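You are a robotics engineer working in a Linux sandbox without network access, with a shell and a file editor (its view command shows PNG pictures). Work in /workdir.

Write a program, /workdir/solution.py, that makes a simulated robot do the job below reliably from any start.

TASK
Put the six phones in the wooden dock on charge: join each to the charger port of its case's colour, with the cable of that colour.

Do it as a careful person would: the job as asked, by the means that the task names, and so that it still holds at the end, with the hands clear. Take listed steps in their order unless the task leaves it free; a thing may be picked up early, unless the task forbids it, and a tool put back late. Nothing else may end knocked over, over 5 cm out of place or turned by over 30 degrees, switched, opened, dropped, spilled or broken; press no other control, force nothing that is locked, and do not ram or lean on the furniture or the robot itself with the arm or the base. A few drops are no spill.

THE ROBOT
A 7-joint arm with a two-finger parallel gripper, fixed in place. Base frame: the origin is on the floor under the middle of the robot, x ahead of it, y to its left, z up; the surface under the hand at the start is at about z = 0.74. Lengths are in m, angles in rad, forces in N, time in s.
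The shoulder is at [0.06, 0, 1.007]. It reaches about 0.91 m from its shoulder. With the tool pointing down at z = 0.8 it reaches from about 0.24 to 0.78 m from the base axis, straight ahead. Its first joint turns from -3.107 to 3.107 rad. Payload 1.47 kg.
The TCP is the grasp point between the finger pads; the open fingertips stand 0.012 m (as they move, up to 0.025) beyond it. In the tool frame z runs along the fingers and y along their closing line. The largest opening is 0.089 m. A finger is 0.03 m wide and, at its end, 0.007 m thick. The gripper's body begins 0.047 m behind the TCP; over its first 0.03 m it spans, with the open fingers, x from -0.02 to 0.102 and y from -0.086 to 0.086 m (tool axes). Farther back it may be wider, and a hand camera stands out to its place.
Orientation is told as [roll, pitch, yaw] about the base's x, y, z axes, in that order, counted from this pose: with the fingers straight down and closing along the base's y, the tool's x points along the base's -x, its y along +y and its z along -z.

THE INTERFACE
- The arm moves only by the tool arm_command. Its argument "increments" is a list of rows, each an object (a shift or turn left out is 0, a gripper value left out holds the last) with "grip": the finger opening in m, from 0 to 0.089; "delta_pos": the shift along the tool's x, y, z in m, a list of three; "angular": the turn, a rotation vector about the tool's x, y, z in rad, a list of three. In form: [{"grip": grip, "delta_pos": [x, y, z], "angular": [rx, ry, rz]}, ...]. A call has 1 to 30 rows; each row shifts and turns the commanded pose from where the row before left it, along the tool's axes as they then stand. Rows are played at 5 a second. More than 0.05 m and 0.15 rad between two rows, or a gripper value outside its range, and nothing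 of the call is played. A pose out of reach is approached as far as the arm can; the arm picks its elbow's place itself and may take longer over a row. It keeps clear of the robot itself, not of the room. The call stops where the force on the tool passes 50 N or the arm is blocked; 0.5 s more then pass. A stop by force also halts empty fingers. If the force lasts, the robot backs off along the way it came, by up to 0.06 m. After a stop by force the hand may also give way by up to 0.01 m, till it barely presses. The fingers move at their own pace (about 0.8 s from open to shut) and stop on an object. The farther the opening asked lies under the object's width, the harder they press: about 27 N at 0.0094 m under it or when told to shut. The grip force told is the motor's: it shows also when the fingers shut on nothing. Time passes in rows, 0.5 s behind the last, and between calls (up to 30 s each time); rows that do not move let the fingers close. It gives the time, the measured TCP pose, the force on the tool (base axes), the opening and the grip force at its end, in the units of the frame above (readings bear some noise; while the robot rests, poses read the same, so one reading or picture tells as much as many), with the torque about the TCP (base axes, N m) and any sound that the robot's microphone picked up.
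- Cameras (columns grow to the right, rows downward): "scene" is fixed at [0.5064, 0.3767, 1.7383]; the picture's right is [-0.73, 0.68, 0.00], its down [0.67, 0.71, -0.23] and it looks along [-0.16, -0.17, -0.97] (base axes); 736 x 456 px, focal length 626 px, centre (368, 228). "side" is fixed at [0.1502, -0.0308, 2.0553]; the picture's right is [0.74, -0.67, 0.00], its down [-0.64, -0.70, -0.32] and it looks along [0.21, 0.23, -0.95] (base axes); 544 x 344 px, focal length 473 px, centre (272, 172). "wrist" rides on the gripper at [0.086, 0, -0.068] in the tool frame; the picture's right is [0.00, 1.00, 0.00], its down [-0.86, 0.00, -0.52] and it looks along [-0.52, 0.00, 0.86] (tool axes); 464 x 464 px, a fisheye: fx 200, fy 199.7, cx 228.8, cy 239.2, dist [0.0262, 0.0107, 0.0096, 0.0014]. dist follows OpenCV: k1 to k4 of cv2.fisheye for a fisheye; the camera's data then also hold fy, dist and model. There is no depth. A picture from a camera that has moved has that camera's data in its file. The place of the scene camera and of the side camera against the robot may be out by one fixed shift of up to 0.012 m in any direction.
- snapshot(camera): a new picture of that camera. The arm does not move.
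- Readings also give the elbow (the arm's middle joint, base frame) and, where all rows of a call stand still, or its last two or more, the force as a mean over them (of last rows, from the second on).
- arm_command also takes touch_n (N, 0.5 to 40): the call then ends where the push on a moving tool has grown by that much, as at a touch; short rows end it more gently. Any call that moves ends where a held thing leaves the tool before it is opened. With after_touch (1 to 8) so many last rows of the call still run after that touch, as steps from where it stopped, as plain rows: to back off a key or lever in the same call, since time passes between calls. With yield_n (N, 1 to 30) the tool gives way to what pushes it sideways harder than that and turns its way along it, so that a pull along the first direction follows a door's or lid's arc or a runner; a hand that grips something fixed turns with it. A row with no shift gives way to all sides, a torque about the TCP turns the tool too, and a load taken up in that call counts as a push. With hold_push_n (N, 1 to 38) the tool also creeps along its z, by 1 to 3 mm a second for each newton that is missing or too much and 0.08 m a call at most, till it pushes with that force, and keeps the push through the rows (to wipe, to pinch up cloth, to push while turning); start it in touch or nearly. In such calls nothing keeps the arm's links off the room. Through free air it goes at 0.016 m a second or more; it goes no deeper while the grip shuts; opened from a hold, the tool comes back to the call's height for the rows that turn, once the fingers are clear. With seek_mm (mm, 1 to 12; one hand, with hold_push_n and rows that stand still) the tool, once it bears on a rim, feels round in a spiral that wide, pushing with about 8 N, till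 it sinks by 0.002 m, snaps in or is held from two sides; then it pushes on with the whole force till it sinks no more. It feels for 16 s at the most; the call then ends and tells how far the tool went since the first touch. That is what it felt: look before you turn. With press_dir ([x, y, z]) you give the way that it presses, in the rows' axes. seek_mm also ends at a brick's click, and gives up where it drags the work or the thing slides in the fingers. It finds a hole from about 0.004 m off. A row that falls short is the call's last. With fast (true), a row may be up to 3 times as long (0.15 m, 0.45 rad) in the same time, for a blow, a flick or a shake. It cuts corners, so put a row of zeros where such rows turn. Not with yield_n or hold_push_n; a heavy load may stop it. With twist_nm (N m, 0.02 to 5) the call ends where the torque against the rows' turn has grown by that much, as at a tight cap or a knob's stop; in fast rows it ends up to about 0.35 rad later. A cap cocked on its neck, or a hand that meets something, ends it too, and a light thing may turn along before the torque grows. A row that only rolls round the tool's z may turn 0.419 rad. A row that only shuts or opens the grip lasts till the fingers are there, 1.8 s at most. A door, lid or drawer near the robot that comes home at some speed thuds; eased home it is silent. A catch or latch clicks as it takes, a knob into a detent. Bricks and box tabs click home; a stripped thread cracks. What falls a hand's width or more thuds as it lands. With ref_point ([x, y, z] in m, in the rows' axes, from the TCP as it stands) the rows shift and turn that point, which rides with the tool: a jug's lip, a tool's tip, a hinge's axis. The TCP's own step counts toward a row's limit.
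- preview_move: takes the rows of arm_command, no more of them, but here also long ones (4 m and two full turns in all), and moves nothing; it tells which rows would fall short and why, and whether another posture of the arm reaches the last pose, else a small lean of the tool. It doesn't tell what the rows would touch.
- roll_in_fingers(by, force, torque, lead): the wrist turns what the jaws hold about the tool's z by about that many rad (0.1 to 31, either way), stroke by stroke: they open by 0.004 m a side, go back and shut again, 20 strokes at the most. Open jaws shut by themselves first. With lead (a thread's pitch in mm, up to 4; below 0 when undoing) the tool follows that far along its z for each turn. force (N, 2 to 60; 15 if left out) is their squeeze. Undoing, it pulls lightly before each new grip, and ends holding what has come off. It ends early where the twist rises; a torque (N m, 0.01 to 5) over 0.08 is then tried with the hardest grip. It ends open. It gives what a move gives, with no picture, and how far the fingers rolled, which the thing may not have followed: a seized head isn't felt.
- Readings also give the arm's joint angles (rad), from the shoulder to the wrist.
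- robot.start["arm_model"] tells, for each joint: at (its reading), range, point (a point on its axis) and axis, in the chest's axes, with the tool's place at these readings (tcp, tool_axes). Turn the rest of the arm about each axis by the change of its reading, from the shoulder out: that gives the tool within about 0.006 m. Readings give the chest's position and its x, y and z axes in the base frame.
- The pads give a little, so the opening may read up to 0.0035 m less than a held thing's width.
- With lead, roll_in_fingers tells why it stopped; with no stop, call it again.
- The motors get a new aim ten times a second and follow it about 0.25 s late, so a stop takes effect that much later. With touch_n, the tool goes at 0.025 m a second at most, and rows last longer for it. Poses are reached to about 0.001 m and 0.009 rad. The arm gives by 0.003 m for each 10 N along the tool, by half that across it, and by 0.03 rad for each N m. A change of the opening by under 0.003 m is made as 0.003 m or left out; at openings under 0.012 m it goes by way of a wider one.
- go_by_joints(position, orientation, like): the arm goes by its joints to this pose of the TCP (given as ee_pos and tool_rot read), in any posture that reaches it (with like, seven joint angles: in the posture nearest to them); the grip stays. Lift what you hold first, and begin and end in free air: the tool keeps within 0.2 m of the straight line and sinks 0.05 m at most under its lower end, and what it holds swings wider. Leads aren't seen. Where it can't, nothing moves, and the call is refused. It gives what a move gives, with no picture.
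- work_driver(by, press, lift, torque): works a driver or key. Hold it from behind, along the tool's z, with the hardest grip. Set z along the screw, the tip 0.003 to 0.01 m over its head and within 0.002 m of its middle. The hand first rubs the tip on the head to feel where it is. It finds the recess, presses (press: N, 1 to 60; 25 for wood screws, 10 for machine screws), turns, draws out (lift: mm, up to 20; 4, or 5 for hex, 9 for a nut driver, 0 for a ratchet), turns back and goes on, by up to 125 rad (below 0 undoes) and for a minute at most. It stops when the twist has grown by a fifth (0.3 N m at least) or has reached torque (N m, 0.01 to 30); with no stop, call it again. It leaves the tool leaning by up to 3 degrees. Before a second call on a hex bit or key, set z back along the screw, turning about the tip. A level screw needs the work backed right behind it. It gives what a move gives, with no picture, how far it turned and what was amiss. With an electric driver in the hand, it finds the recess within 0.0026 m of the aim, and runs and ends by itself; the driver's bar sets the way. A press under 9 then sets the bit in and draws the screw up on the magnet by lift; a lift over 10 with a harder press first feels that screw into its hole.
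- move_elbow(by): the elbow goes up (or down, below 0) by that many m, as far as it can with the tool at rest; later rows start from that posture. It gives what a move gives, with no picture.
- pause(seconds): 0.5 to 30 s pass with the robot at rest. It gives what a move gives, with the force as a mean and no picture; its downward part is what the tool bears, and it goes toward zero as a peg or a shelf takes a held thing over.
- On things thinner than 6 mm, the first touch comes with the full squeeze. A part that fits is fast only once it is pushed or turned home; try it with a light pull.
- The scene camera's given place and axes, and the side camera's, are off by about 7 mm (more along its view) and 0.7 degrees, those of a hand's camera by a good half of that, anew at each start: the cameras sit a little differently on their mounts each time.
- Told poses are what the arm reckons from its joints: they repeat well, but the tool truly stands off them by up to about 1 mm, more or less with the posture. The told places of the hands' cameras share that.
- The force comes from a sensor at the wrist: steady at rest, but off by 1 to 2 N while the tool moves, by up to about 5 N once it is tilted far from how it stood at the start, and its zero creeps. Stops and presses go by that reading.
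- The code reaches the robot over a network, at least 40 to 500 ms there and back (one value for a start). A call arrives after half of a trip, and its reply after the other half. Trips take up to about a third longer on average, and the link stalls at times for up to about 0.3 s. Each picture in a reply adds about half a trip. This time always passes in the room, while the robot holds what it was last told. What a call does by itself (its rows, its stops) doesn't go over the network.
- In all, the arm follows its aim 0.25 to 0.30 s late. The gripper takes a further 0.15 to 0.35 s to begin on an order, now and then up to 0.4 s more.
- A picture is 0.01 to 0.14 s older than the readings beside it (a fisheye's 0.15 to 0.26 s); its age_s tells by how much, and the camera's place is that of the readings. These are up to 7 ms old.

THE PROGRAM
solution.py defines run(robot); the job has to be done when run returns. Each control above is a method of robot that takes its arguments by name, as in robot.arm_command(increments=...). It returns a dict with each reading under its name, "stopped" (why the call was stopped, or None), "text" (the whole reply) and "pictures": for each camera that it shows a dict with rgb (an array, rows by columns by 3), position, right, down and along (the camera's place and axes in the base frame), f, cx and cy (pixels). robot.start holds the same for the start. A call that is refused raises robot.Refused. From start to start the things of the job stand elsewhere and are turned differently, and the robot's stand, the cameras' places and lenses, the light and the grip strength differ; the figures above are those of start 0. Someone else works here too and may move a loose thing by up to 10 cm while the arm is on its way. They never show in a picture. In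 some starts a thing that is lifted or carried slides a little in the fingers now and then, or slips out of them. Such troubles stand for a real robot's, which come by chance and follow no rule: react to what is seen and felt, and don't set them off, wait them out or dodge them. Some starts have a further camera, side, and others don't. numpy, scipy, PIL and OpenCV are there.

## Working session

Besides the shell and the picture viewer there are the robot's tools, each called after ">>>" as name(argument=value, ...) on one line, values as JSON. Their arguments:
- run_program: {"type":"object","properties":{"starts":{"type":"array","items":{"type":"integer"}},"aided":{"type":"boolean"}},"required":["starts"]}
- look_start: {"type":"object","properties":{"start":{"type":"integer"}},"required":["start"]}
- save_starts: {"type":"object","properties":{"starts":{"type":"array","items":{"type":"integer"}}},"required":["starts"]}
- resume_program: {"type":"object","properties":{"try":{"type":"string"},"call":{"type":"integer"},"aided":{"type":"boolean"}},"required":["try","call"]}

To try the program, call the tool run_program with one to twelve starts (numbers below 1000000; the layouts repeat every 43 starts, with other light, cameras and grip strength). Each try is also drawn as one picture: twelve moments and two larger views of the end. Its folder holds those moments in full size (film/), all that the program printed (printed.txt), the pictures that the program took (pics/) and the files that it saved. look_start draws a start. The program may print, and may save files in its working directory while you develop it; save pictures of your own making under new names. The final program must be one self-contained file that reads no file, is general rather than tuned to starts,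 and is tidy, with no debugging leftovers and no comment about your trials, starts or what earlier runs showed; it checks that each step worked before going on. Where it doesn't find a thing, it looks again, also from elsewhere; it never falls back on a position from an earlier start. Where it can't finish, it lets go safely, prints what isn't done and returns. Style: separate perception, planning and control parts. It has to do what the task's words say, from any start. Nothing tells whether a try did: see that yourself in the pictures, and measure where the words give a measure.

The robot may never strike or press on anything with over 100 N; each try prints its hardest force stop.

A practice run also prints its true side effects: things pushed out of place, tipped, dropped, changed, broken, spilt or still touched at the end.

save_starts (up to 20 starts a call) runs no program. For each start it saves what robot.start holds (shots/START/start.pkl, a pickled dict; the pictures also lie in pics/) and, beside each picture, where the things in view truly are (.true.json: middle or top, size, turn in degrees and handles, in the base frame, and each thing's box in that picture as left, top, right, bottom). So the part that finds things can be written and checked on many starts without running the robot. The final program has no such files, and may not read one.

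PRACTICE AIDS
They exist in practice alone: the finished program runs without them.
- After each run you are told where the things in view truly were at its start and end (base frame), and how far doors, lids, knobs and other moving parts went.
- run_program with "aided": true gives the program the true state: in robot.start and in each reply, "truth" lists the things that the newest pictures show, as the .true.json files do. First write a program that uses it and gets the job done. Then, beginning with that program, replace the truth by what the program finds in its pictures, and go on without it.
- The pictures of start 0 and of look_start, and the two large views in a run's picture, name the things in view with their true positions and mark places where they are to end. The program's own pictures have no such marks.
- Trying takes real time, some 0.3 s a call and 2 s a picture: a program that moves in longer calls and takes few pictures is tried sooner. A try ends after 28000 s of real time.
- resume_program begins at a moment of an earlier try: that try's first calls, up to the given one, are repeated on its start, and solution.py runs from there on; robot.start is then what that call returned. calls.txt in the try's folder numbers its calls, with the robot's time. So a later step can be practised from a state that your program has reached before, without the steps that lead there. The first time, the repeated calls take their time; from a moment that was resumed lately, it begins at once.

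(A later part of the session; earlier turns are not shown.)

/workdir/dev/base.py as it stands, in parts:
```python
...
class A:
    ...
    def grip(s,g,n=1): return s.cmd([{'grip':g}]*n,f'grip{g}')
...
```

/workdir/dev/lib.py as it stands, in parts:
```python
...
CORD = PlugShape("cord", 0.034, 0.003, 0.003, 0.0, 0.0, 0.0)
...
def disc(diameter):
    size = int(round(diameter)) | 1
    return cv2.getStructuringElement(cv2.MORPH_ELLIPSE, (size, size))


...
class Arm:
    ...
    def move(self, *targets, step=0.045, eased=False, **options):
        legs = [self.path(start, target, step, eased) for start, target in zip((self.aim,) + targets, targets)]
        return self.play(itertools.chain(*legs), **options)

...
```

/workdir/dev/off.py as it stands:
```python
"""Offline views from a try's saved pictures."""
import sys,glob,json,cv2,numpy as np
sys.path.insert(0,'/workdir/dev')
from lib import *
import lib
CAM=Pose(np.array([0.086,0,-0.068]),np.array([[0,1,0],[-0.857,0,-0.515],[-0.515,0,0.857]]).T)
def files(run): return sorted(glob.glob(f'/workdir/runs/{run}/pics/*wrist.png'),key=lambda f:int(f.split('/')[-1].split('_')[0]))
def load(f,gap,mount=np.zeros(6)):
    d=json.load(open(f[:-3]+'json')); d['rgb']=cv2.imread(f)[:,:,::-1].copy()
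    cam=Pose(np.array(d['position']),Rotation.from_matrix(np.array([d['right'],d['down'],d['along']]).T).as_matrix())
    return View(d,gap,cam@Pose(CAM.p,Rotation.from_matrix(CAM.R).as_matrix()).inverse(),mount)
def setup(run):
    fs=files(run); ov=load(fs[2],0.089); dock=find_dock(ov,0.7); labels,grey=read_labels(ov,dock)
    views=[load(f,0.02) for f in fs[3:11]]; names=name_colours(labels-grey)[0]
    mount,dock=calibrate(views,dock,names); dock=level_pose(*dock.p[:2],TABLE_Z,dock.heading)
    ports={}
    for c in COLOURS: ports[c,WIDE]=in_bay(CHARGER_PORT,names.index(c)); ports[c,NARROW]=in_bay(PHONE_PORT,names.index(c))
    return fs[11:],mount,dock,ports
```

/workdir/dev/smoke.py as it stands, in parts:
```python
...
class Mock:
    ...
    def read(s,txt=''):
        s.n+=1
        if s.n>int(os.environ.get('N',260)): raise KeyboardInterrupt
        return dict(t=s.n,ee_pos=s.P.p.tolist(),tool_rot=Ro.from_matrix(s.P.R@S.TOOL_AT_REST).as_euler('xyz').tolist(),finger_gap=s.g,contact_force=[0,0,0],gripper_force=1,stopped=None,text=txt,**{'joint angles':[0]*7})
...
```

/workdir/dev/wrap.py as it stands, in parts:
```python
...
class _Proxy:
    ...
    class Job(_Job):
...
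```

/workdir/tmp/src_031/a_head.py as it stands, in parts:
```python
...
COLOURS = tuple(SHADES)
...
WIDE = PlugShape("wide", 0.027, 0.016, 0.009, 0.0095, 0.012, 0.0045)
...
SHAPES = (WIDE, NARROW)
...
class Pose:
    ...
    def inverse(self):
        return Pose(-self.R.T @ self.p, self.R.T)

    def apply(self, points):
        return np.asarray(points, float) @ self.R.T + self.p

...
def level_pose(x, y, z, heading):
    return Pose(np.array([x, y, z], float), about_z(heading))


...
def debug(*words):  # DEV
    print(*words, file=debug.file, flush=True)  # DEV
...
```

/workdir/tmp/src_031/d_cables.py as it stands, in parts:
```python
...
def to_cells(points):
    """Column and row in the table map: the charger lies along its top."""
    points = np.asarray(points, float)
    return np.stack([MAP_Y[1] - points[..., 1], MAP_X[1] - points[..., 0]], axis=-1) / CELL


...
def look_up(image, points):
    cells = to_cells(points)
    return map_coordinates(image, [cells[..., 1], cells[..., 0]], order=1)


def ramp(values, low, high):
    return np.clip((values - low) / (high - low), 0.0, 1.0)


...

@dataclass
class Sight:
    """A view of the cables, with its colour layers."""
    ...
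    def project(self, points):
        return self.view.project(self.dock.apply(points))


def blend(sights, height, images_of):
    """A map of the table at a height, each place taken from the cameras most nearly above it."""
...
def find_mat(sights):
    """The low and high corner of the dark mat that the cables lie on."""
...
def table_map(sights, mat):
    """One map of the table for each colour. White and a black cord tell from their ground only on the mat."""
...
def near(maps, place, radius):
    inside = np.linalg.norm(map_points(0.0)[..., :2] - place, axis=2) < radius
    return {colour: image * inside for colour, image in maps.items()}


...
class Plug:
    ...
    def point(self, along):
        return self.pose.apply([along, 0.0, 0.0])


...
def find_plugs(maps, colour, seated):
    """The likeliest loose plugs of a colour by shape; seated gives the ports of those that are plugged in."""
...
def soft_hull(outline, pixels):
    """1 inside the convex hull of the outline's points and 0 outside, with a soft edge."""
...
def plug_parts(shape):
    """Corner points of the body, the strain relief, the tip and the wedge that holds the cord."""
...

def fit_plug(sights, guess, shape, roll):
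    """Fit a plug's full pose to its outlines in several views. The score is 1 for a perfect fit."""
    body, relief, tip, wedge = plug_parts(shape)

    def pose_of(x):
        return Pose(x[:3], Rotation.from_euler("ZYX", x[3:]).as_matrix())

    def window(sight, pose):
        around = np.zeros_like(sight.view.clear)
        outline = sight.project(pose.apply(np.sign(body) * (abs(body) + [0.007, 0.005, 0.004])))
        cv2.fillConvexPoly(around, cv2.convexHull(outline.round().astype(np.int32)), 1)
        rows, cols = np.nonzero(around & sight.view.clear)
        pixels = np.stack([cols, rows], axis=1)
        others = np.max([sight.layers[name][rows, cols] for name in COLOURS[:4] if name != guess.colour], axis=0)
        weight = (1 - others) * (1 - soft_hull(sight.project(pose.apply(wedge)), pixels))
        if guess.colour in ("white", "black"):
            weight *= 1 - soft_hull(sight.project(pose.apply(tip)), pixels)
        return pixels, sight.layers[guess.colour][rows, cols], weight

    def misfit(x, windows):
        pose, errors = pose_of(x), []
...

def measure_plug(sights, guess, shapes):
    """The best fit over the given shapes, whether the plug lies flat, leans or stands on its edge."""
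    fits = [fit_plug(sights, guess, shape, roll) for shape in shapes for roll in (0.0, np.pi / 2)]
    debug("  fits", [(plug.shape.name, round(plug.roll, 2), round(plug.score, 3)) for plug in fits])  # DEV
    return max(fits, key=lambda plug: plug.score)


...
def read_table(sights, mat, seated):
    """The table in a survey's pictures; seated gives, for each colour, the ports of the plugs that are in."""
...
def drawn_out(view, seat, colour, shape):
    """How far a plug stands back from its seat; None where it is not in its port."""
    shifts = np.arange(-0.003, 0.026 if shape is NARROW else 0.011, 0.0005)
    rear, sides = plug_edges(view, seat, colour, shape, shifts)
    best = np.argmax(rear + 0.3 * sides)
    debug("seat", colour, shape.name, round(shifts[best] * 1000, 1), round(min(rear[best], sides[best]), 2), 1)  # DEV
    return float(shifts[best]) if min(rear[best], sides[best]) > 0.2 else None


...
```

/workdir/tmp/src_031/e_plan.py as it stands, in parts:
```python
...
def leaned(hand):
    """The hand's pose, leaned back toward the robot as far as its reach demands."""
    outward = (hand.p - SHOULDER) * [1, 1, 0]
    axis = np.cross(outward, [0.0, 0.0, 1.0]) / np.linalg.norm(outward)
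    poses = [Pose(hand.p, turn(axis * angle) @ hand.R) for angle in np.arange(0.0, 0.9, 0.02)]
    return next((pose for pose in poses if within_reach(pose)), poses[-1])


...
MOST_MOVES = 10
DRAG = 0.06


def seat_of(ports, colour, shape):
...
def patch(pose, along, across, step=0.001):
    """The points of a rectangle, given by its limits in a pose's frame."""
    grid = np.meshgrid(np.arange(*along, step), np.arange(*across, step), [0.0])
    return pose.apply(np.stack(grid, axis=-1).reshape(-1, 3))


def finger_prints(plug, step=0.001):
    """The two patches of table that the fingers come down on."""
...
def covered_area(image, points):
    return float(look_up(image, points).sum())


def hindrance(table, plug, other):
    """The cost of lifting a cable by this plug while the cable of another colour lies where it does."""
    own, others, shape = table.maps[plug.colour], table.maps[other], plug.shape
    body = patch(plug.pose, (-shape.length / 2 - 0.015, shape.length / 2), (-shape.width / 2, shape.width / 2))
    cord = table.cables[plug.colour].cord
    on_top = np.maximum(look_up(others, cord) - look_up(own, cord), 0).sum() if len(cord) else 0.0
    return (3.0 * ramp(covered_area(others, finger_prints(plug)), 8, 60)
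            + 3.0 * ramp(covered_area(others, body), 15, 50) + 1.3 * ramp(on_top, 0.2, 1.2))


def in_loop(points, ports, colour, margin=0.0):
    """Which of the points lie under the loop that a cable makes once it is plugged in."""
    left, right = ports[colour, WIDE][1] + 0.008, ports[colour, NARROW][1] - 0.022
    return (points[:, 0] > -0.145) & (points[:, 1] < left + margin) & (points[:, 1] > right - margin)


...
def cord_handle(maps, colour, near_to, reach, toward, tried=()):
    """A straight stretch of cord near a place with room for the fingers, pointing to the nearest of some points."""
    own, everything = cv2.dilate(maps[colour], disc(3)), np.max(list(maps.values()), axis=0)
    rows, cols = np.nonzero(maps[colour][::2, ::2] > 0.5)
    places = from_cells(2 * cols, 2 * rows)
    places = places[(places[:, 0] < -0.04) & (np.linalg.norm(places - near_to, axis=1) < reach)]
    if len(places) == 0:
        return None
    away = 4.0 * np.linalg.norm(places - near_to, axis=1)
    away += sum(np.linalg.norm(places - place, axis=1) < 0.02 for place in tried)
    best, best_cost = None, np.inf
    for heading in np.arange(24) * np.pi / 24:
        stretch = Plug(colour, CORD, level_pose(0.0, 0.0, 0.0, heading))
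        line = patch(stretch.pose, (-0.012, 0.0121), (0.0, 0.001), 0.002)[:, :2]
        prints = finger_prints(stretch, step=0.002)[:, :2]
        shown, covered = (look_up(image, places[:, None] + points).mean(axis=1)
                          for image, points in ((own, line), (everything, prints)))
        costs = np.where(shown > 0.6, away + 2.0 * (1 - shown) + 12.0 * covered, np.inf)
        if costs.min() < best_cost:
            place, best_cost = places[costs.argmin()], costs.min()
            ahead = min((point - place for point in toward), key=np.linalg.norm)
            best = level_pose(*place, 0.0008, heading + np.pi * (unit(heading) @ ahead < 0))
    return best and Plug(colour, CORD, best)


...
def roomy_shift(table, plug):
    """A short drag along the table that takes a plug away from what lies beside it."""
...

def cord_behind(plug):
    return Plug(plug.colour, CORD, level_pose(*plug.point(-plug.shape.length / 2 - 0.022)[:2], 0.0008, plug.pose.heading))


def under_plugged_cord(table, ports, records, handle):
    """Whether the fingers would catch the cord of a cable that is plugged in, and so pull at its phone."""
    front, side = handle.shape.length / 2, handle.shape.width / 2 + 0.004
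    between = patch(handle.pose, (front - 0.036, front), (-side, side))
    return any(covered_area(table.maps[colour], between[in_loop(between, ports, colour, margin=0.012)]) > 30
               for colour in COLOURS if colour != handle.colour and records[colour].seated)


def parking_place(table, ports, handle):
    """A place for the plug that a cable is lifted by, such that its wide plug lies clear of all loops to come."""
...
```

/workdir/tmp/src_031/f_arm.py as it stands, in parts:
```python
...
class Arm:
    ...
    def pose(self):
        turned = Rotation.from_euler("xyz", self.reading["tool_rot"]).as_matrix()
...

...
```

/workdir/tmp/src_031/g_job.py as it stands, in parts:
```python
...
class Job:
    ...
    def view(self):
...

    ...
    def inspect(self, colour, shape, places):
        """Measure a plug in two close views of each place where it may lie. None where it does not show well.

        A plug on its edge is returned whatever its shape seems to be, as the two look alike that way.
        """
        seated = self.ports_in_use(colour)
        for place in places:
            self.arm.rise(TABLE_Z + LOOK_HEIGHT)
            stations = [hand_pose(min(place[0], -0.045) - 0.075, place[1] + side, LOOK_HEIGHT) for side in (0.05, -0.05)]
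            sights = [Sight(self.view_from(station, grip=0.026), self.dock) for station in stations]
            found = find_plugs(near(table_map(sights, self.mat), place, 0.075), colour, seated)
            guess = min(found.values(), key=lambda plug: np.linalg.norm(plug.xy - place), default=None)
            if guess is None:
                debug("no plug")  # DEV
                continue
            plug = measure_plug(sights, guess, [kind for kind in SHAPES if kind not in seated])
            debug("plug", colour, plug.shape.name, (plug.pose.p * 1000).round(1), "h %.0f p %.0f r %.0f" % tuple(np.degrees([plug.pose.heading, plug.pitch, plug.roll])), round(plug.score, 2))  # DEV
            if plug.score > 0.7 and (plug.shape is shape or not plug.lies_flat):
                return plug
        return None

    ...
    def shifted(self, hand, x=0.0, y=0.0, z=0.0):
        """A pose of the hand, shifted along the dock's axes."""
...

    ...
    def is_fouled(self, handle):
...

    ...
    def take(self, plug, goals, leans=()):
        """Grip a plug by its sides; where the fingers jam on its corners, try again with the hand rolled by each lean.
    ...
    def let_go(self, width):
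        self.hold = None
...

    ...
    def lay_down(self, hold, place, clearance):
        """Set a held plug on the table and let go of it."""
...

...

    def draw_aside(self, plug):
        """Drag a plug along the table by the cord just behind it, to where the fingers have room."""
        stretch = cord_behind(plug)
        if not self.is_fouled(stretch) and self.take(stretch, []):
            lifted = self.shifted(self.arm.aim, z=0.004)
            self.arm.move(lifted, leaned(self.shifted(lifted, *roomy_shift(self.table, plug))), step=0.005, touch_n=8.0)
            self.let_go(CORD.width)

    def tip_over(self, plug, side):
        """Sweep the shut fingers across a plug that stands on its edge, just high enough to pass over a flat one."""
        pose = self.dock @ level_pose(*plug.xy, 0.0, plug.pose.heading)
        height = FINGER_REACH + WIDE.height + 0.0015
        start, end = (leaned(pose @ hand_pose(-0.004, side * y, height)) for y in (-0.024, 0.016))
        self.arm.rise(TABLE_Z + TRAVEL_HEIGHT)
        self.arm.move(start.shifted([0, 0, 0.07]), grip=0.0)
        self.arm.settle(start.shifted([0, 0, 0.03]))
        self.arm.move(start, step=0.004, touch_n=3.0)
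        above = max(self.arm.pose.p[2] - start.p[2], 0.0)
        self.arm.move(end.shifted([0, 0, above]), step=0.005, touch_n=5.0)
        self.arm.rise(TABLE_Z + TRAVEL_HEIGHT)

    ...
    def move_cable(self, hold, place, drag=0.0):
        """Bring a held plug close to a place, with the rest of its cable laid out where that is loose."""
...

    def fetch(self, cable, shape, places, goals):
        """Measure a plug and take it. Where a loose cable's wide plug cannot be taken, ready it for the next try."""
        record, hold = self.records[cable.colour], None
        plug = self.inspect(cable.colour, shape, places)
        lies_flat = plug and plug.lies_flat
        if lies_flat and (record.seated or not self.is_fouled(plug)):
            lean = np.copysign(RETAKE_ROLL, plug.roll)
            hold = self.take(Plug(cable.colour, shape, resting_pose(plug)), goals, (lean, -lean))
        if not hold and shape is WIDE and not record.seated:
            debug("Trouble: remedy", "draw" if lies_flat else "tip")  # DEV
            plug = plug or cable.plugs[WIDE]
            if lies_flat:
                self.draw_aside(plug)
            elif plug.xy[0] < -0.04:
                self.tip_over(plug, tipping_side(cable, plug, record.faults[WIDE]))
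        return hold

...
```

View /workdir/tmp/m.png

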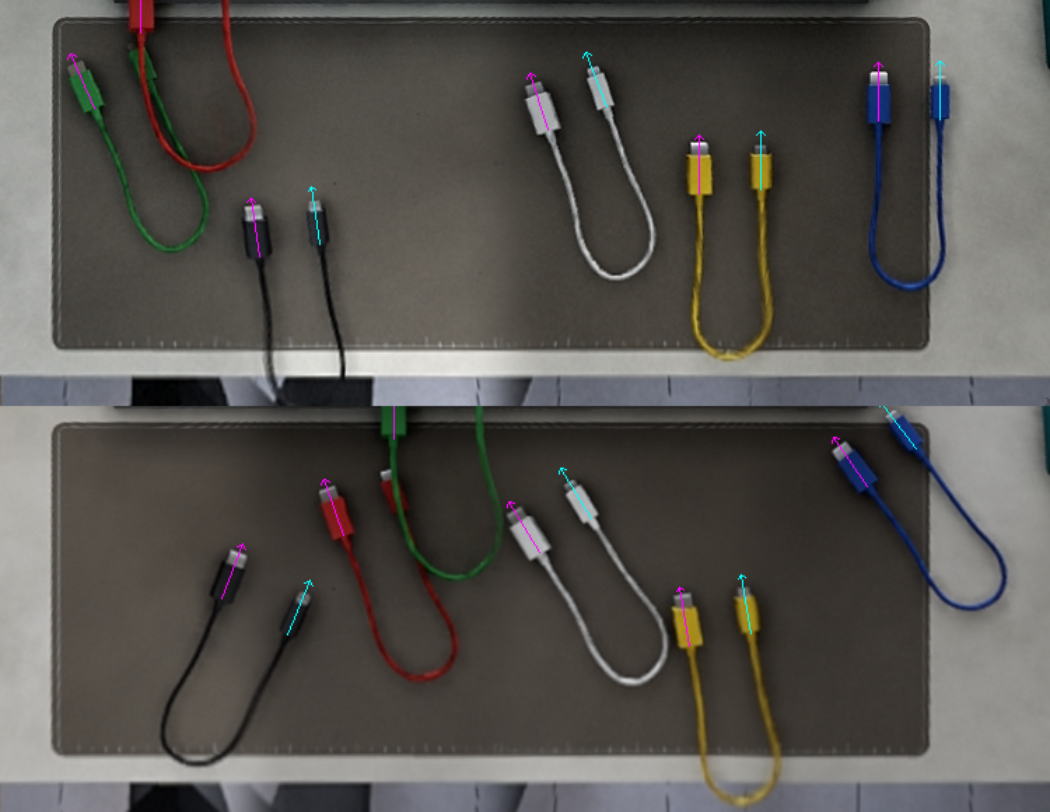

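```bash
cd /workdir/dev; cat > t44.py <<'E'
from off import *
import io; lib.debug.file=io.StringIO()
fs,mount,dock,ports=setup('031_start138')
S=[Sight(load(f,0.089,mount),dock) for f in fs[:4]]; mat=find_mat(S)
t=read_table(S,mat,{c:{} for c in COLOURS})
for a,b in (('red','black'),('black','red')):
    cord=t.cables[a].cord
    print(a,b,'hindrance',hindrance(t,t.cables[a].plugs[WIDE],b),np.maximum(look_up(t.maps[b],cord)-look_up(t.maps[a],cord),0).sum())
    d=np.linalg.norm(cord[:,None]-t.cables[b].cord[None],axis=2).min(1); m=d<0.006
    print(' own',look_up(t.maps[a],cord[m]).round(1),'\n other',look_up(t.maps[b],cord[m]).round(1))
def tile(S,c,maps,plugs):
    im=(blend(S,0.005,lambda s:s.view.rgb)*1.5).clip(0,255)[:,:,::-1].astype(np.uint8)
    m=np.dstack([maps['black']*255,maps['white']*255,maps['red']*255]).astype(np.uint8)
    x,y=to_cells(c).astype(int); out=[]
    for i in (im,m):
        i=cv2.resize(i[y-45:y+45,x-40:x+40],None,fx=3,fy=3)
        for p in plugs:
            a,b=(tuple(((to_cells(p.point(q))-[x-40,y-45])*3).round().astype(int)) for q in (-0.012,0.025)); cv2.arrowedLine(i,a,b,(255,0,255) if p.shape is WIDE else (255,255,0),1)
        out.append(i)
    return np.vstack(out)
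ims=[tile(S,t.cables['black'].cord[len(t.cables['black'].cord)*2//3],t.maps,[])]
for k in (11,30,55,131):
    V=[Sight(load(f,0.026,mount),dock) for f in fs[k:k+2]]
    place=np.mean([dock.inverse().apply(v.view.hand.p)[:2] for v in V],axis=0)+[0.075,0]
    maps=near(table_map(V,mat),place,0.075); found=find_plugs(maps,'black',{})
    g=min(found.values(),key=lambda p:np.linalg.norm(p.xy-place))
    out=[]
    for flip in (0,np.pi):
        gg=Plug('black',g.shape,level_pose(*g.pose.p,g.pose.heading+flip)); p=measure_plug(V,gg,SHAPES); out.append(p)
    print(k,[(q.shape.name,round(q.score,2),round(np.degrees(q.pose.heading))) for q in found.values()],[(p.shape.name,round(p.score,3),round(np.degrees(p.pose.heading)),round(p.roll,2),round(p.pose.p[2],4)) for p in out])
    ims.append(tile(V,place,maps,out[:1]))
cv2.imwrite('/workdir/tmp/m.png',np.hstack(ims))
E
python3 t44.py
```

```text
red black hindrance 0.0 0.0
 own [1.  1.  0.8 0.  0.1 0.9 1.  1.  0.9 1.  1.  1.  1.  1.  1. ] 
 other [0. 0. 0. 0. 0. 0. 0. 0. 0. 0. 0. 0. 0. 0. 0.]
black red hindrance 1.2999999523162842 5.270507
 own [0.  0.  0.  0.  0.  0.2 0.5 0.  0.  0.  0.4 0.3 0.5] 
 other [0.8 1.  1.  1.  0.2 0.  0.  0.3 0.9 0.1 0.  0.  0. ]
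11 [('wide', 0.82, 51), ('narrow', 0.8, 17)] [('narrow', 0.702, 12, -0.04, np.float64(0.0063)), ('narrow', 0.692, -166, 0.03, np.float64(0.0059))]
30 [('wide', 0.82, 53), ('narrow', 0.81, 17)] [('wide', 0.755, 65, 0.1, np.float64(0.0122)), ('wide', 0.769, -121, -0.04, np.float64(0.0092))]
55 [('wide', 0.95, 58), ('narrow', 0.95, 13)] [('wide', 0.939, 58, 0.04, np.float64(0.0062)), ('wide', 0.901, -122, 0.06, np.float64(0.0066))]
131 [('wide', 0.77, -25), ('narrow', 0.59, 170)] [('wide', 0.855, 167, 0.08, np.float64(0.0103)), ('wide', 0.864, -6, 0.03, np.float64(0.013))]
```

View /workdir/tmp/m.png

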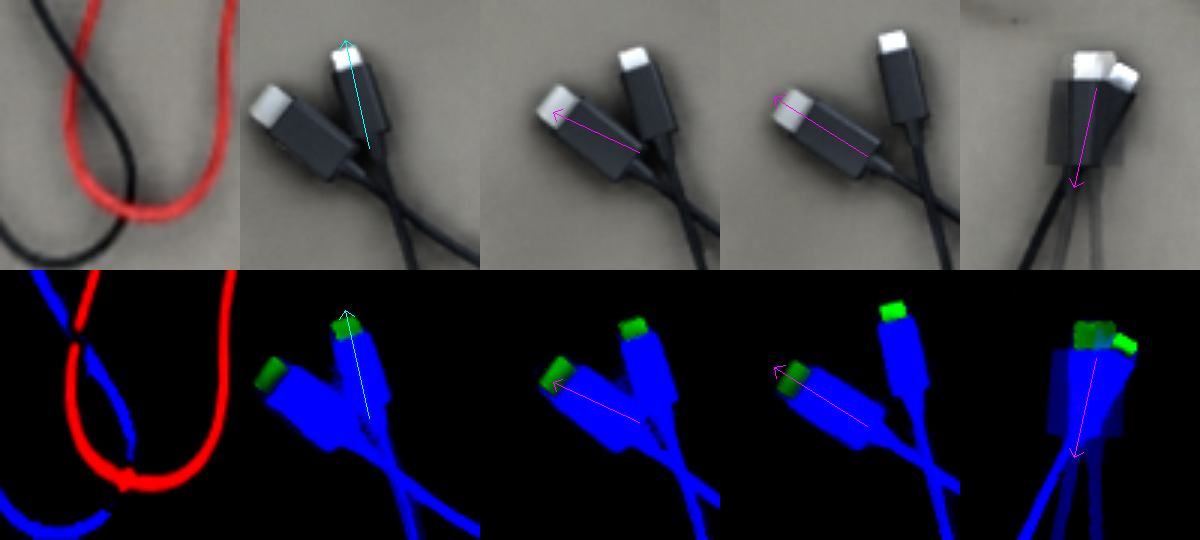

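```bash
cd /workdir; python3 - <<'E'
def sub(p,a,b):
    s=open(p).read(); assert s.count(a)==1,(p,a,s.count(a)); open(p,'w').write(s.replace(a,b))
p='src/d_cables.py'
sub(p,'''def fit_plug(sights, guess, shape, roll):
    """Fit a plug's full pose to its outlines in several views. The score is 1 for a perfect fit."""
    body, relief, tip, wedge = plug_parts(shape)
''','''def fit_plug(sights, guess, shape, roll, neighbours=()):
    """Fit a plug's full pose to its outlines in several views, leaving its neighbours out. A perfect fit scores 1."""
    body, relief, tip, wedge = plug_parts(shape)
    left_out = [other.pose.apply(np.vstack(plug_parts(other.shape)[:2]) * [1.1, 1.3, 1.3]) for other in neighbours]
''')
sub(p,'''            weight *= 1 - soft_hull(sight.project(pose.apply(tip)), pixels)
''','''            weight *= 1 - soft_hull(sight.project(pose.apply(tip)), pixels)
        for points in left_out:
            weight *= 1 - soft_hull(sight.project(points), pixels)
''')
sub(p,'''def measure_plug(sights, guess, shapes):
    """The best fit over the given shapes, whether the plug lies flat, leans or stands on its edge."""
    fits = [fit_plug(sights, guess, shape, roll) for shape in shapes for roll in (0.0, np.pi / 2)]
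''','''def measure_plug(sights, guess, shapes, found=()):
    """The best fit over the given shapes, whether the plug lies flat, leans or stands on its edge."""
    neighbours = [other for other in found if other.score > 0.7 and np.linalg.norm(other.xy - guess.xy) > 0.013]
    fits = [fit_plug(sights, guess, shape, roll, neighbours) for shape in shapes for roll in (0.0, np.pi / 2)]
''')
sub(p,'''@dataclass
class Cable:''','''def plugs_at(sights, mat, colour, seated, place):
    """Measure the loose plugs of a colour at a place, the clearest one first; where none is there, the nearest."""
    found = find_plugs(near(table_map(sights, mat), place, 0.075), colour, seated).values()
    reach = max(min((np.linalg.norm(plug.xy - place) for plug in found), default=0.0), 0.022)
    for guess in sorted(found, key=lambda plug: -plug.score):
        if np.linalg.norm(guess.xy - place) <= reach:
            yield measure_plug(sights, guess, [shape for shape in SHAPES if shape not in seated], found)


@dataclass
class Cable:''')
p='src/g_job.py'
s=open(p).read(); a=s.index('            found = find_plugs(near(table_map(sights, self.mat), place, 0.075), colour, seated)'); b=s.index('        return None\n\n    def inspect_cord')
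s=s[:a]+'''            for plug in plugs_at(sights, self.mat, colour, seated, place):
                debug("plug", colour, plug.shape.name, (plug.pose.p * 1000).round(1), "h %.0f p %.0f r %.0f" % tuple(np.degrees([plug.pose.heading, plug.pitch, plug.roll])), round(plug.score, 2))  # DEV
                if plug.score > 0.7 and (plug.shape is shape or not plug.lies_flat):
                    return plug
'''+s[b:]
open(p,'w').write(s)
sub(p,'''        """Drag a plug along the table by the cord just behind it, to where the fingers have room."""
        stretch = cord_behind(plug)
        if not self.is_fouled(stretch) and self.take(stretch, []):
            lifted = self.shifted(self.arm.aim, z=0.004)
            self.arm.move(lifted, leaned(self.shifted(lifted, *roomy_shift(self.table, plug))), step=0.005, touch_n=8.0)
            self.let_go(CORD.width)
''','''        """Drag a plug along the table to where the fingers have room beside it."""
        if any(not self.is_fouled(handle) and self.take(handle, []) for handle in drag_handles(self.table, plug)):
            lifted = self.shifted(self.arm.aim, z=0.004)
            self.arm.move(lifted, leaned(self.shifted(lifted, *roomy_shift(self.table, plug))), step=0.005, touch_n=8.0)
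            self.let_go(self.hold.plug.shape.width)
''')
p='src/e_plan.py'
sub(p,'''def cord_behind(plug):
    return Plug(plug.colour, CORD, level_pose(*plug.point(-plug.shape.length / 2 - 0.022)[:2], 0.0008, plug.pose.heading))
''','''def drag_handles(table, plug):
    """What a plug can be dragged by, the roomier one first: the cord just behind it, or its front end."""
    everything, shape = np.max(list(table.maps.values()), axis=0), plug.shape
    handles = [Plug(plug.colour, kind, level_pose(*plug.point(along)[:2], height, plug.pose.heading))
               for kind, along, height in ((CORD, -shape.length / 2 - 0.022, 0.0008), (shape, 0.025, shape.height / 2))]
    clear_of_charger = [handle for handle in handles if finger_prints(handle)[:, 0].max() < -0.002]
    return sorted(clear_of_charger, key=lambda handle: covered_area(everything, finger_prints(handle)))
''')
sub(p,'''    """The cost of lifting a cable by this plug while the cable of another colour lies where it does."""
''','''    """The cost of lifting a cable by this plug while the cable of another colour lies where it does.

    A black cord does not show right beside another one: only a gap in the other tells that it lies on top.
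    """
''')
sub(p,'''    on_top = np.maximum(look_up(others, cord) - look_up(own, cord), 0).sum() if len(cord) else 0.0
    return (3.0 * ramp(covered_area(others, finger_prints(plug)), 8, 60)
            + 3.0 * ramp(covered_area(others, body), 15, 50) + 1.3 * ramp(on_top, 0.2, 1.2))
''','''    crossing = cv2.dilate(others, disc(11)) if other == "black" else others
    on_top = np.maximum(look_up(crossing, cord) - look_up(own, cord), 0).sum() if len(cord) else 0.0
    return (3.0 * ramp(covered_area(others, finger_prints(plug)), 8, 60) + 3.0 * ramp(covered_area(others, body), 15, 50)
            + (0.9 if plug.colour == "black" else 1.3) * ramp(on_top, 0.2, 1.2))
''')
E
cat src/[a-z]_*.py > dev/lib.py; cd dev; cat > t45.py <<'E'
from off import *
import io; lib.debug.file=io.StringIO()
fs,mount,dock,ports=setup('031_start138')
S=[Sight(load(f,0.089,mount),dock) for f in fs[:4]]; mat=find_mat(S)
t=read_table(S,mat,{c:{} for c in COLOURS})
print([(a,b,round(float(hindrance(t,t.cables[a].plugs[WIDE],b)),2)) for a in COLOURS for b in COLOURS if a!=b and hindrance(t,t.cables[a].plugs[WIDE],b)>0.01])
for k in (11,30,55,98,131):
    V=[Sight(load(f,0.026,mount),dock) for f in fs[k:k+2]]
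    t=read_table([Sight(load(f,0.089,mount),dock) for f in fs[k-4:k]],mat,{c:{} for c in COLOURS})
    place=np.mean([dock.inverse().apply(v.view.hand.p)[:2] for v in V],axis=0)+[0.075,0]
    ps=list(plugs_at(V,mat,'black',{},place))
    print(k,[(p.shape.name,round(p.score,3),round(np.degrees(p.pose.heading)),round(p.roll,2),(p.pose.p*1000).round(1).tolist()) for p in ps])
    w=[p for p in ps if p.shape is WIDE]
    if w:
        ev=np.max(list(t.maps.values()),axis=0)
        print('   ',round(covered_area(ev,finger_prints(w[0]))),[(h.shape.name,round(covered_area(ev,finger_prints(h)))) for h in drag_handles(t,w[0])],roomy_shift(t,w[0]).round(3))
E
python3 t45.py; grep -n snapshot ../runs/031_start138/calls.txt | sed -n '18,19p'
```

```text
[('red', 'black', 1.3), ('green', 'yellow', 1.3), ('white', 'black', 1.3), ('black', 'red', 0.9)]
11 [('wide', 0.961, 51, 0.07, [-135.9, -77.4, 6.6]), ('narrow', 0.971, 19, -0.05, [-123.7, -93.1, 5.3])]
    229 [('wide', 9), ('cord', 114)] [-0.036  0.003  0.   ]
30 [('wide', 0.963, 53, 0.03, [-135.9, -77.1, 6.0]), ('narrow', 0.977, 19, -0.09, [-123.6, -93.0, 4.9])]
    227 [('wide', 6), ('cord', 117)] [-0.024  0.018  0.   ]
55 [('wide', 0.979, 58, 0.04, [-136.7, -75.0, 6.2])]
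    95 [('wide', 0), ('cord', 136)] [-0.025  0.016  0.   ]
98 [('narrow', 0.969, -42, -0.17, [-138.1, -176.5, 5.8]), ('wide', 0.951, -5, 0.03, [-136.2, -156.6, 5.7])]
    233 [('wide', 90), ('cord', 92)] [-0.018  0.031  0.   ]
131 [('wide', 0.865, -6, 0.04, [-166.8, -161.0, 12.9]), ('wide', 0.855, 167, 0.08, [-166.1, -162.0, 10.3])]
    60 [('wide', 67), ('cord', 77)] [-0.023 -0.028  0.   ]
59:59 96.2 s snapshot
61:61 98.5 s snapshot
```

```bash
cd /workdir; python3 - <<'E'
def sub(p,a,b):
    s=open(p).read(); assert s.count(a)==1,(p,a,s.count(a)); open(p,'w').write(s.replace(a,b))
p='src/e_plan.py'
s=open(p).read(); a=s.index('def hindrance('); b=s.index('def in_loop(')
s=s[:a]+'''def lies_under(table, colour, other):
    """How surely a cord passes under another cable. Black shows badly beside a cord, so its path stands in for it."""
    cord = table.cables[colour].cord
    if len(cord) == 0:
        return 0.0
    apart = np.linalg.norm(cord[:, None] - table.cables[other].cord, axis=2).min(axis=1, initial=np.inf)
    crossing = np.maximum(look_up(table.maps[other], cord), (other == "black") * (apart < 0.003))
    hidden = np.maximum(crossing - look_up(table.maps[colour], cord), 0).sum()
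    return (0.7 if colour == "black" else 1.0) * ramp(hidden, 0.2, 1.2)


def hindrance(table, plug, other):
    """The cost of lifting a cable by this plug while the cable of another colour lies where it does."""
    others, shape = table.maps[other], plug.shape
    body = patch(plug.pose, (-shape.length / 2 - 0.015, shape.length / 2), (-shape.width / 2, shape.width / 2))
    return (3.0 * ramp(covered_area(others, finger_prints(plug)), 8, 60)
            + 3.0 * ramp(covered_area(others, body), 15, 50) + 1.3 * lies_under(table, plug.colour, other))


'''+s[b:]
open(p,'w').write(s)
E
bash dev/build.sh dev/wrap.py; cd dev; python3 t45.py | head -1; sed -n '52,60p' ../runs/031_start138/calls.txt
```

```text
[('red', 'black', 1.3), ('green', 'yellow', 1.3), ('black', 'red', 0.91)]
52 88.1 s arm_command
53 89.5 s arm_command
54 90.8 s arm_command
55 91.9 s arm_command
56 93.5 s arm_command
57 94.5 s go_by_joints
58 96.0 s arm_command
59 96.2 s snapshot
60 98.3 s arm_command
```

>>> resume_program(try="031_start138", call=57)

```text
start 138: the program ran to its end; ended at 1295 s after 809 calls; force stops 0; side effects: none; picture: runs/032_start138/film.png
truly, at the start (base frame, m): green usb cable middle [0.424, 0.25, 0.742]; green wide plug middle [0.504, 0.226, 0.744], turned -122.0 degrees; green narrow plug middle [0.481, 0.189, 0.744], turned -122.0 degrees; black usb cable middle [0.395, 0.052, 0.743]; black wide plug middle [0.459, 0.106, 0.744], turned -64.0 degrees; black narrow plug middle [0.476, 0.068, 0.745], turned -63.0 degrees; red usb cable middle [0.417, 0.009, 0.743]; red wide plug middle [0.5, 0.015, 0.744], turned -102.0 degrees; red narrow plug middle [0.491, -0.028, 0.744], turned -102.0 degrees; white usb cable middle [0.363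, -0.135, 0.742]; white wide plug middle [0.443, -0.109, 0.744], turned -87.0 degrees; white narrow plug middle [0.445, -0.153, 0.744], turned -87.0 degrees; yellow usb cable middle [0.436, -0.23, 0.742]; yellow wide plug middle [0.519, -0.218, 0.744], turned -97.0 degrees; yellow narrow plug middle [0.514, -0.262, 0.744], turned -97.0 degrees; blue usb cable middle [0.484, -0.353, 0.742]
truly, at the end (base frame, m): green usb cable middle [0.506, -0.047, 0.769]; green wide plug middle [0.567, -0.01, 0.762], turned -90.0 degrees; green narrow plug middle [0.597, -0.055, 0.797], turned -90.0 degrees; black usb cable middle [0.505, -0.313, 0.774]; black wide plug middle [0.567, -0.28, 0.762], turned -90.0 degrees; black narrow plug middle [0.598, -0.325, 0.797], turned -90.0 degrees; red usb cable middle [0.507, 0.133, 0.767]; red wide plug middle [0.567, 0.17, 0.763], turned -90.0 degrees; red narrow plug middle [0.597, 0.125, 0.797], turned -90.0 degrees; white usb cable middle [0.507, -0.227, 0.77]; white wide plug middle [0.567, -0.19, 0.762], turned -90.0 degrees; white narrow plug middle [0.598, -0.234, 0.797], turned -90.0 degrees; yellow usb cable middle [0.506, 0.042, 0.767]; yellow wide plug middle [0.567, 0.08, 0.762], turned -90.0 degrees; yellow narrow plug middle [0.596, 0.034, 0.797], turned -89.0 degrees; blue usb cable middle [0.506, -0.137, 0.768]
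All six phones are on charge.
```

```bash
cd /workdir; ls runs/032_start138 | head; python3 dev/sm.py 032_start138 2>&1 | cut -c1-260 | head -40
```

```text
cal.pkl
calls.txt
film
film.png
log.pkl
log.txt
pics
printed.txt
solution.py
== 032_start138
#31 join black w: | w[-136,-77,6] h52 p4 r5 0.96 T(lower_onto) !take failed 0.0256 Trouble: remedy draw seat(black n 19.0 0.24) seat(black n 19.0 0.22) !take failed 0.0
#78 join green w: | w[-76,56,4] h-32 p0 r11 0.96 H8/7.4 | n[-27,-231,4] h-2 p3 r-0 0.97 H8/5.3
#147 join yellow w: | w[-62,-388,5] h-7 p3 r1 0.97 H10/7.5 | n[-26,-143,5] h-4 p6 r-3 0.95 H8/3.9
#213 join white w: | w[-137,-279,6] h3 p2 r11 0.98 H8/6.7 | n[-30,-410,6] h-4 p5 r-6 0.98 H9/5.6
#283 join blue w: | w[-16,-546,5] h-32 p1 r-10 0.97 H11/7.7 | n[-30,-322,4] h-5 p3 r0 0.98 H6/4.7
#351 join black w: | w[-159,-58,6] h53 p-2 r-2 0.97 T(lower_onto) !take failed 0.0256 Trouble: remedy draw seat(black n 17.5 0.2)
#385 join red w: | w[-176,-180,6] h-6 p-3 r4 0.98 H10/7.7 | n[-33,-51,5] h-5 p3 r-2 0.98 H8/5.0
#454 join black w: | w[-182,-40,7] h54 p-5 r2 0.98 T(lower_onto) !take failed 0.0265 Trouble: remedy draw seat(black n 18.0 0.21) seat(black n 18.0 0.21) !take failed 0.0
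#502 park black c: | c[-252,-84,1] h60 p0 r0 1
#533 join black w: | w[-140,-166,6] h-64 p-4 r-8 0.71 T(lower_onto) !take failed 0.0259 Trouble: remedy draw T(lower_onto) !take failed 0.0121 T(lower_onto) !take failed 0.0248 seat(black n 18.0 0.21) seat(black n 18.0 0.2) !take failed 0.0
#587 join black w: | n[-137,-177,5] h-41 p-4 r-6 0.97 | w[-129,-158,5] h-5 p1 r4 0.96 Trouble: remedy draw T(lower_onto) !take failed 0.0115 seat(black n 18.0 0.19)
#612 join black w: | n[-136,-177,6] h-42 p-5 r-8 0.97 | w[-129,-159,5] h-8 p2 r5 0.96 T(lower_onto) !take failed 0.0259 Trouble: remedy draw T(lower_onto) !take failed 0.0121 seat(black n 18.0 0.22) seat(black n 18.5 0.25) !take failed 0.0
#655 park black c: | c[-196,-124,1] h-38 p0 r0 1
#684 park black c: | c[-172,-178,1] h-23 p0 r0 1
#713 join black w: | n[-172,-184,13] h-4 p-0 r83 0.95 Trouble: remedy tip T(tip_over) seat(black n 18.0 0.2)
#737 join black w: | w[-171,-170,5] h-10 p2 r5 0.99 H11/8.0 | n[-44,-492,4] h-6 p2 r3 0.98 H10/5.3
```

```bash
cd /workdir; python3 - <<'E'
def sub(p,a,b):
    s=open(p).read(); assert s.count(a)==1,(p,a,s.count(a)); open(p,'w').write(s.replace(a,b))
p='src/g_job.py'
s=open(p).read(); a=s.index('    def draw_aside('); b=s.index('    def tip_over(')
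s=s[:a]+s[b:]; open(p,'w').write(s)
sub(p,'''    def fetch(self, cable''','''    def make_room(self, plug):
        """Free a crowded plug: lift its cable by the plug's front end and park it, or drag it aside by the cord."""
        handles = (handle for handle in spare_handles(self.table, plug) if not self.is_fouled(handle))
        hold = next(filter(None, (self.take(handle, []) for handle in handles)), None)
        if hold and hold.plug.shape is CORD:
            lifted = self.shifted(self.arm.aim, z=0.004)
            self.arm.move(lifted, leaned(self.shifted(lifted, *roomy_shift(self.table, plug))), step=0.005, touch_n=8.0)
            self.let_go(CORD.width)
        elif hold:
            hold.grip = hold.grip.shifted([FRONT_GRIP, 0.0, 0.0])
            place = parking_place(self.table, self.ports, plug)
            if self.move_cable(hold, place):
                self.lay_down(hold, place, clearance=0.0005)

    def fetch(self, cable''')
sub(p,'self.draw_aside(plug)','self.make_room(plug)')
p='src/e_plan.py'
s=open(p).read(); a=s.index('def drag_handles('); b=s.index('def under_plugged_cord(')
s=s[:a]+'''def spare_handles(table, plug):
    """Where else a plug can be gripped: by its front end, or by the cord just behind it where that has far more room."""
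    everything, shape = np.max(list(table.maps.values()), axis=0), plug.shape
    handles = [Plug(plug.colour, kind, level_pose(*plug.point(along)[:2], height, plug.pose.heading))
               for kind, along, height in ((shape, FRONT_GRIP, shape.height / 2), (CORD, -shape.length / 2 - 0.022, 0.0008))]
    return sorted((handle for handle in handles if finger_prints(handle)[:, 0].max() < -0.002),
                  key=lambda handle: covered_area(everything, finger_prints(handle)) + 15.0 * (handle.shape is CORD))


'''+s[b:]; open(p,'w').write(s)
sub(p,'''DRAG = 0.06
''','''DRAG = 0.06
FRONT_GRIP = 0.025
''')
sub(p,'''by its front end, or by the cord just behind it where that has far more room."""''','''by its front end or by the cord just behind it, the roomier one first."""''')
E
bash dev/build.sh dev/wrap.py; cat runs/02[2-8]_*/log.txt runs/032_*/log.txt 2>/dev/null | grep -a "seat " | python3 -c "
import sys,re,collections,numpy as np
D=collections.defaultdict(list)
for l in sys.stdin:
    m=re.search(r'seat (\w+) (\w+) (\S+) (\S+)',l)
    if m: D[m[1],m[2],'in' if float(m[3])<5 else 'out'].append(float(m[4]))
for k,v in sorted(D.items()):
    v=np.array(v)
    if k[0] in('black','white'): print(k,len(v),np.sort(v[v>0.12]).round(2)[:22])
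"
```

```text
('black', 'narrow', 'in') 39 [0.52 0.61 0.62 0.62 0.63 0.66 0.67 0.7  0.7  0.72 0.72 0.73 0.74 0.74
 0.75 0.75 0.78 0.78 0.78 0.79 0.8  0.8 ]
('black', 'narrow', 'out') 82 [0.13 0.13 0.13 0.13 0.14 0.18 0.18 0.18 0.19 0.19 0.2  0.2  0.2  0.2
 0.2  0.2  0.21 0.21 0.21 0.21 0.21 0.21]
('black', 'wide', 'in') 121 [0.22 0.27 0.31 0.35 0.35 0.36 0.37 0.38 0.38 0.39 0.39 0.39 0.39 0.4
 0.4  0.41 0.42 0.42 0.42 0.43 0.43 0.44]
('white', 'narrow', 'in') 39 [0.47 0.49 0.53 0.57 0.63 0.65 0.71 0.71 0.71 0.72 0.79 0.84 0.86 0.87
 0.88 0.89 0.89 0.9  0.91 0.91 0.94 0.95]
('white', 'narrow', 'out') 51 []
('white', 'wide', 'in') 51 [1.09 1.17 1.21 1.26 1.28 1.29 1.34 1.38 1.42 1.44 1.46 1.46 1.48 1.51
 1.51 1.51 1.52 1.53 1.53 1.53 1.55 1.55]
('white', 'wide', 'out') 39 []
```

>>> resume_program(try="031_start138", call=57)

```text
start 138: the program ran to its end; ended at 881 s after 519 calls; force stops 0; side effects: none; picture: runs/033_start138/film.png
truly, at the start (base frame, m): green usb cable middle [0.424, 0.25, 0.742]; green wide plug middle [0.504, 0.226, 0.744], turned -122.0 degrees; green narrow plug middle [0.481, 0.189, 0.744], turned -122.0 degrees; black usb cable middle [0.395, 0.052, 0.743]; black wide plug middle [0.459, 0.106, 0.744], turned -64.0 degrees; black narrow plug middle [0.476, 0.068, 0.745], turned -63.0 degrees; red usb cable middle [0.417, 0.009, 0.743]; red wide plug middle [0.5, 0.015, 0.744], turned -102.0 degrees; red narrow plug middle [0.491, -0.028, 0.744], turned -102.0 degrees; white usb cable middle [0.363, -0.135, 0.742]; white wide plug middle [0.443, -0.109, 0.744], turned -87.0 degrees; white narrow plug middle [0.445, -0.153, 0.744], turned -87.0 degrees; yellow usb cable middle [0.436, -0.23, 0.742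]; yellow wide plug middle [0.519, -0.218, 0.744], turned -97.0 degrees; yellow narrow plug middle [0.514, -0.262, 0.744], turned -97.0 degrees; blue usb cable middle [0.484, -0.353, 0.742]
truly, at the end (base frame, m): green usb cable middle [0.506, -0.047, 0.768]; green wide plug middle [0.567, -0.01, 0.761], turned -90.0 degrees; green narrow plug middle [0.597, -0.055, 0.797], turned -90.0 degrees; black usb cable middle [0.51, -0.318, 0.777]; black wide plug middle [0.567, -0.28, 0.762], turned 90.0 degrees; black narrow plug middle [0.597, -0.325, 0.796], turned 90.0 degrees; red usb cable middle [0.507, 0.133, 0.766]; red wide plug middle [0.567, 0.17, 0.762], turned -90.0 degrees; red narrow plug middle [0.597, 0.125, 0.797], turned -90.0 degrees; white usb cable middle [0.506, -0.227, 0.769]; white wide plug middle [0.567, -0.19, 0.762], turned -90.0 degrees; white narrow plug middle [0.597, -0.236, 0.797], turned -90.0 degrees; yellow usb cable middle [0.507, 0.042, 0.765]; yellow wide plug middle [0.567, 0.08, 0.761], turned -90.0 degrees; yellow narrow plug middle [0.598, 0.035, 0.797], turned -90.0 degrees; blue usb cable middle [0.506, -0.137, 0.767]
All six phones are on charge.
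```

```bash
cd /workdir; python3 dev/sm.py 033_start138 2>&1 | cut -c1-230 | head -40; grep -a "held" runs/033_start138/log.txt | head -3; cat runs/02[2-8]_*/log.txt runs/03[23]_*/log.txt 2>/dev/null | grep -a "seat " | python3 -c "
import sys,re,collections,numpy as np
D=collections.defaultdict(list)
for l in sys.stdin:
    m=re.search(r'seat (\w+) (\w+) (\S+) (\S+)',l)
    if m and m[2]=='narrow' and float(m[4])>0.2: D[m[1],'in' if float(m[3])<5 else 'out'].append(float(m[4]))
print({k:(min(v),max(v),len(v)) for k,v in D.items()})
"
```

```text
== 033_start138
#31 join black w: | w[-136,-77,7] h52 p-4 r4 0.96 T(lower_onto) !take failed 0.0256 Trouble: remedy draw seat(black n 19.0 0.24) seat(black n 19.0 0.23) !take failed 0.0
#84 join green w: | w[-77,56,5] h-32 p0 r11 0.97 H11/7.1 | n[-27,-230,5] h-0 p4 r-1 0.98 H8/5.4
#151 join red w: | w[-176,-180,7] h-6 p-4 r7 0.98 H10/8.1 | n[-34,-53,5] h-6 p4 r2 0.98 H8/5.0
#219 join yellow w: | w[-62,-388,5] h-7 p2 r3 0.97 H10/6.7 | n[-29,-143,5] h-2 p8 r-2 0.95 H9/5.7
#286 join white w: | w[-137,-279,7] h3 p-0 r14 0.98 H9/7.6 | n[-30,-411,5] h-5 p2 r-4 0.98 H9/5.3
#357 join blue w: | w[-16,-546,5] h-32 p1 r-9 0.97 H9/7.5 | n[-31,-320,5] h-4 p3 r0 0.98 H8/5.3
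#423 join black w: | w[-175,-80,6] h-2 p2 r6 0.99 H11/7.4 | n[-39,-511,7] h-54 p-9 r12 0.98 !take failed 0.0144 I20/2.1 seat(black n 6.0 0.89) H9/3.9
held black wide -20.0 0.12 -0.03
held green wide -1.5 0.91 0.91
held green narrow -0.5 0.83 0.83
{('black', 'in'): (0.52, 1.02, 40), ('white', 'in'): (0.47, 1.27, 40), ('blue', 'in'): (0.51, 0.94, 43), ('green', 'in'): (0.28, 0.98, 42), ('yellow', 'in'): (0.44, 0.86, 43), ('red', 'in'): (0.26, 0.81, 43), ('black', 'out'): (0.21, 0.89, 19)}
```

```bash
cd /workdir; python3 - <<'E'
def sub(p,a,b):
    s=open(p).read(); assert s.count(a)==1,(p,a,s.count(a)); open(p,'w').write(s.replace(a,b))
sub('src/d_cables.py','''    return float(shifts[best]) if min(rear[best], sides[best]) > 0.2 else None
''','''    least_contrast = 0.2 if shifts[best] < 0.011 else 0.3
    return float(shifts[best]) if min(rear[best], sides[best]) > least_contrast else None
''')
E
cat > dev/x6.py <<'E'

_fetch6 = Job.fetch
def _fetch(self, cable, shape, places, goals):
    done = self.__dict__.setdefault("_forced", set())
    if shape is WIDE and cable.colour not in done and not self.records[cable.colour].seated:
        done.add(cable.colour)
        plug = self.inspect(cable.colour, shape, places)
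        if plug and plug.lies_flat:
            debug("Trouble: forced", [h.shape.name for h in spare_handles(self.table, plug)])
            self.make_room(plug)
            return None
    return _fetch6(self, cable, shape, places, goals)
Job.fetch = _fetch
E
bash dev/build.sh dev/wrap.py dev/x6.py; cp -r src tmp/src_034
```

```text
(no output)
```

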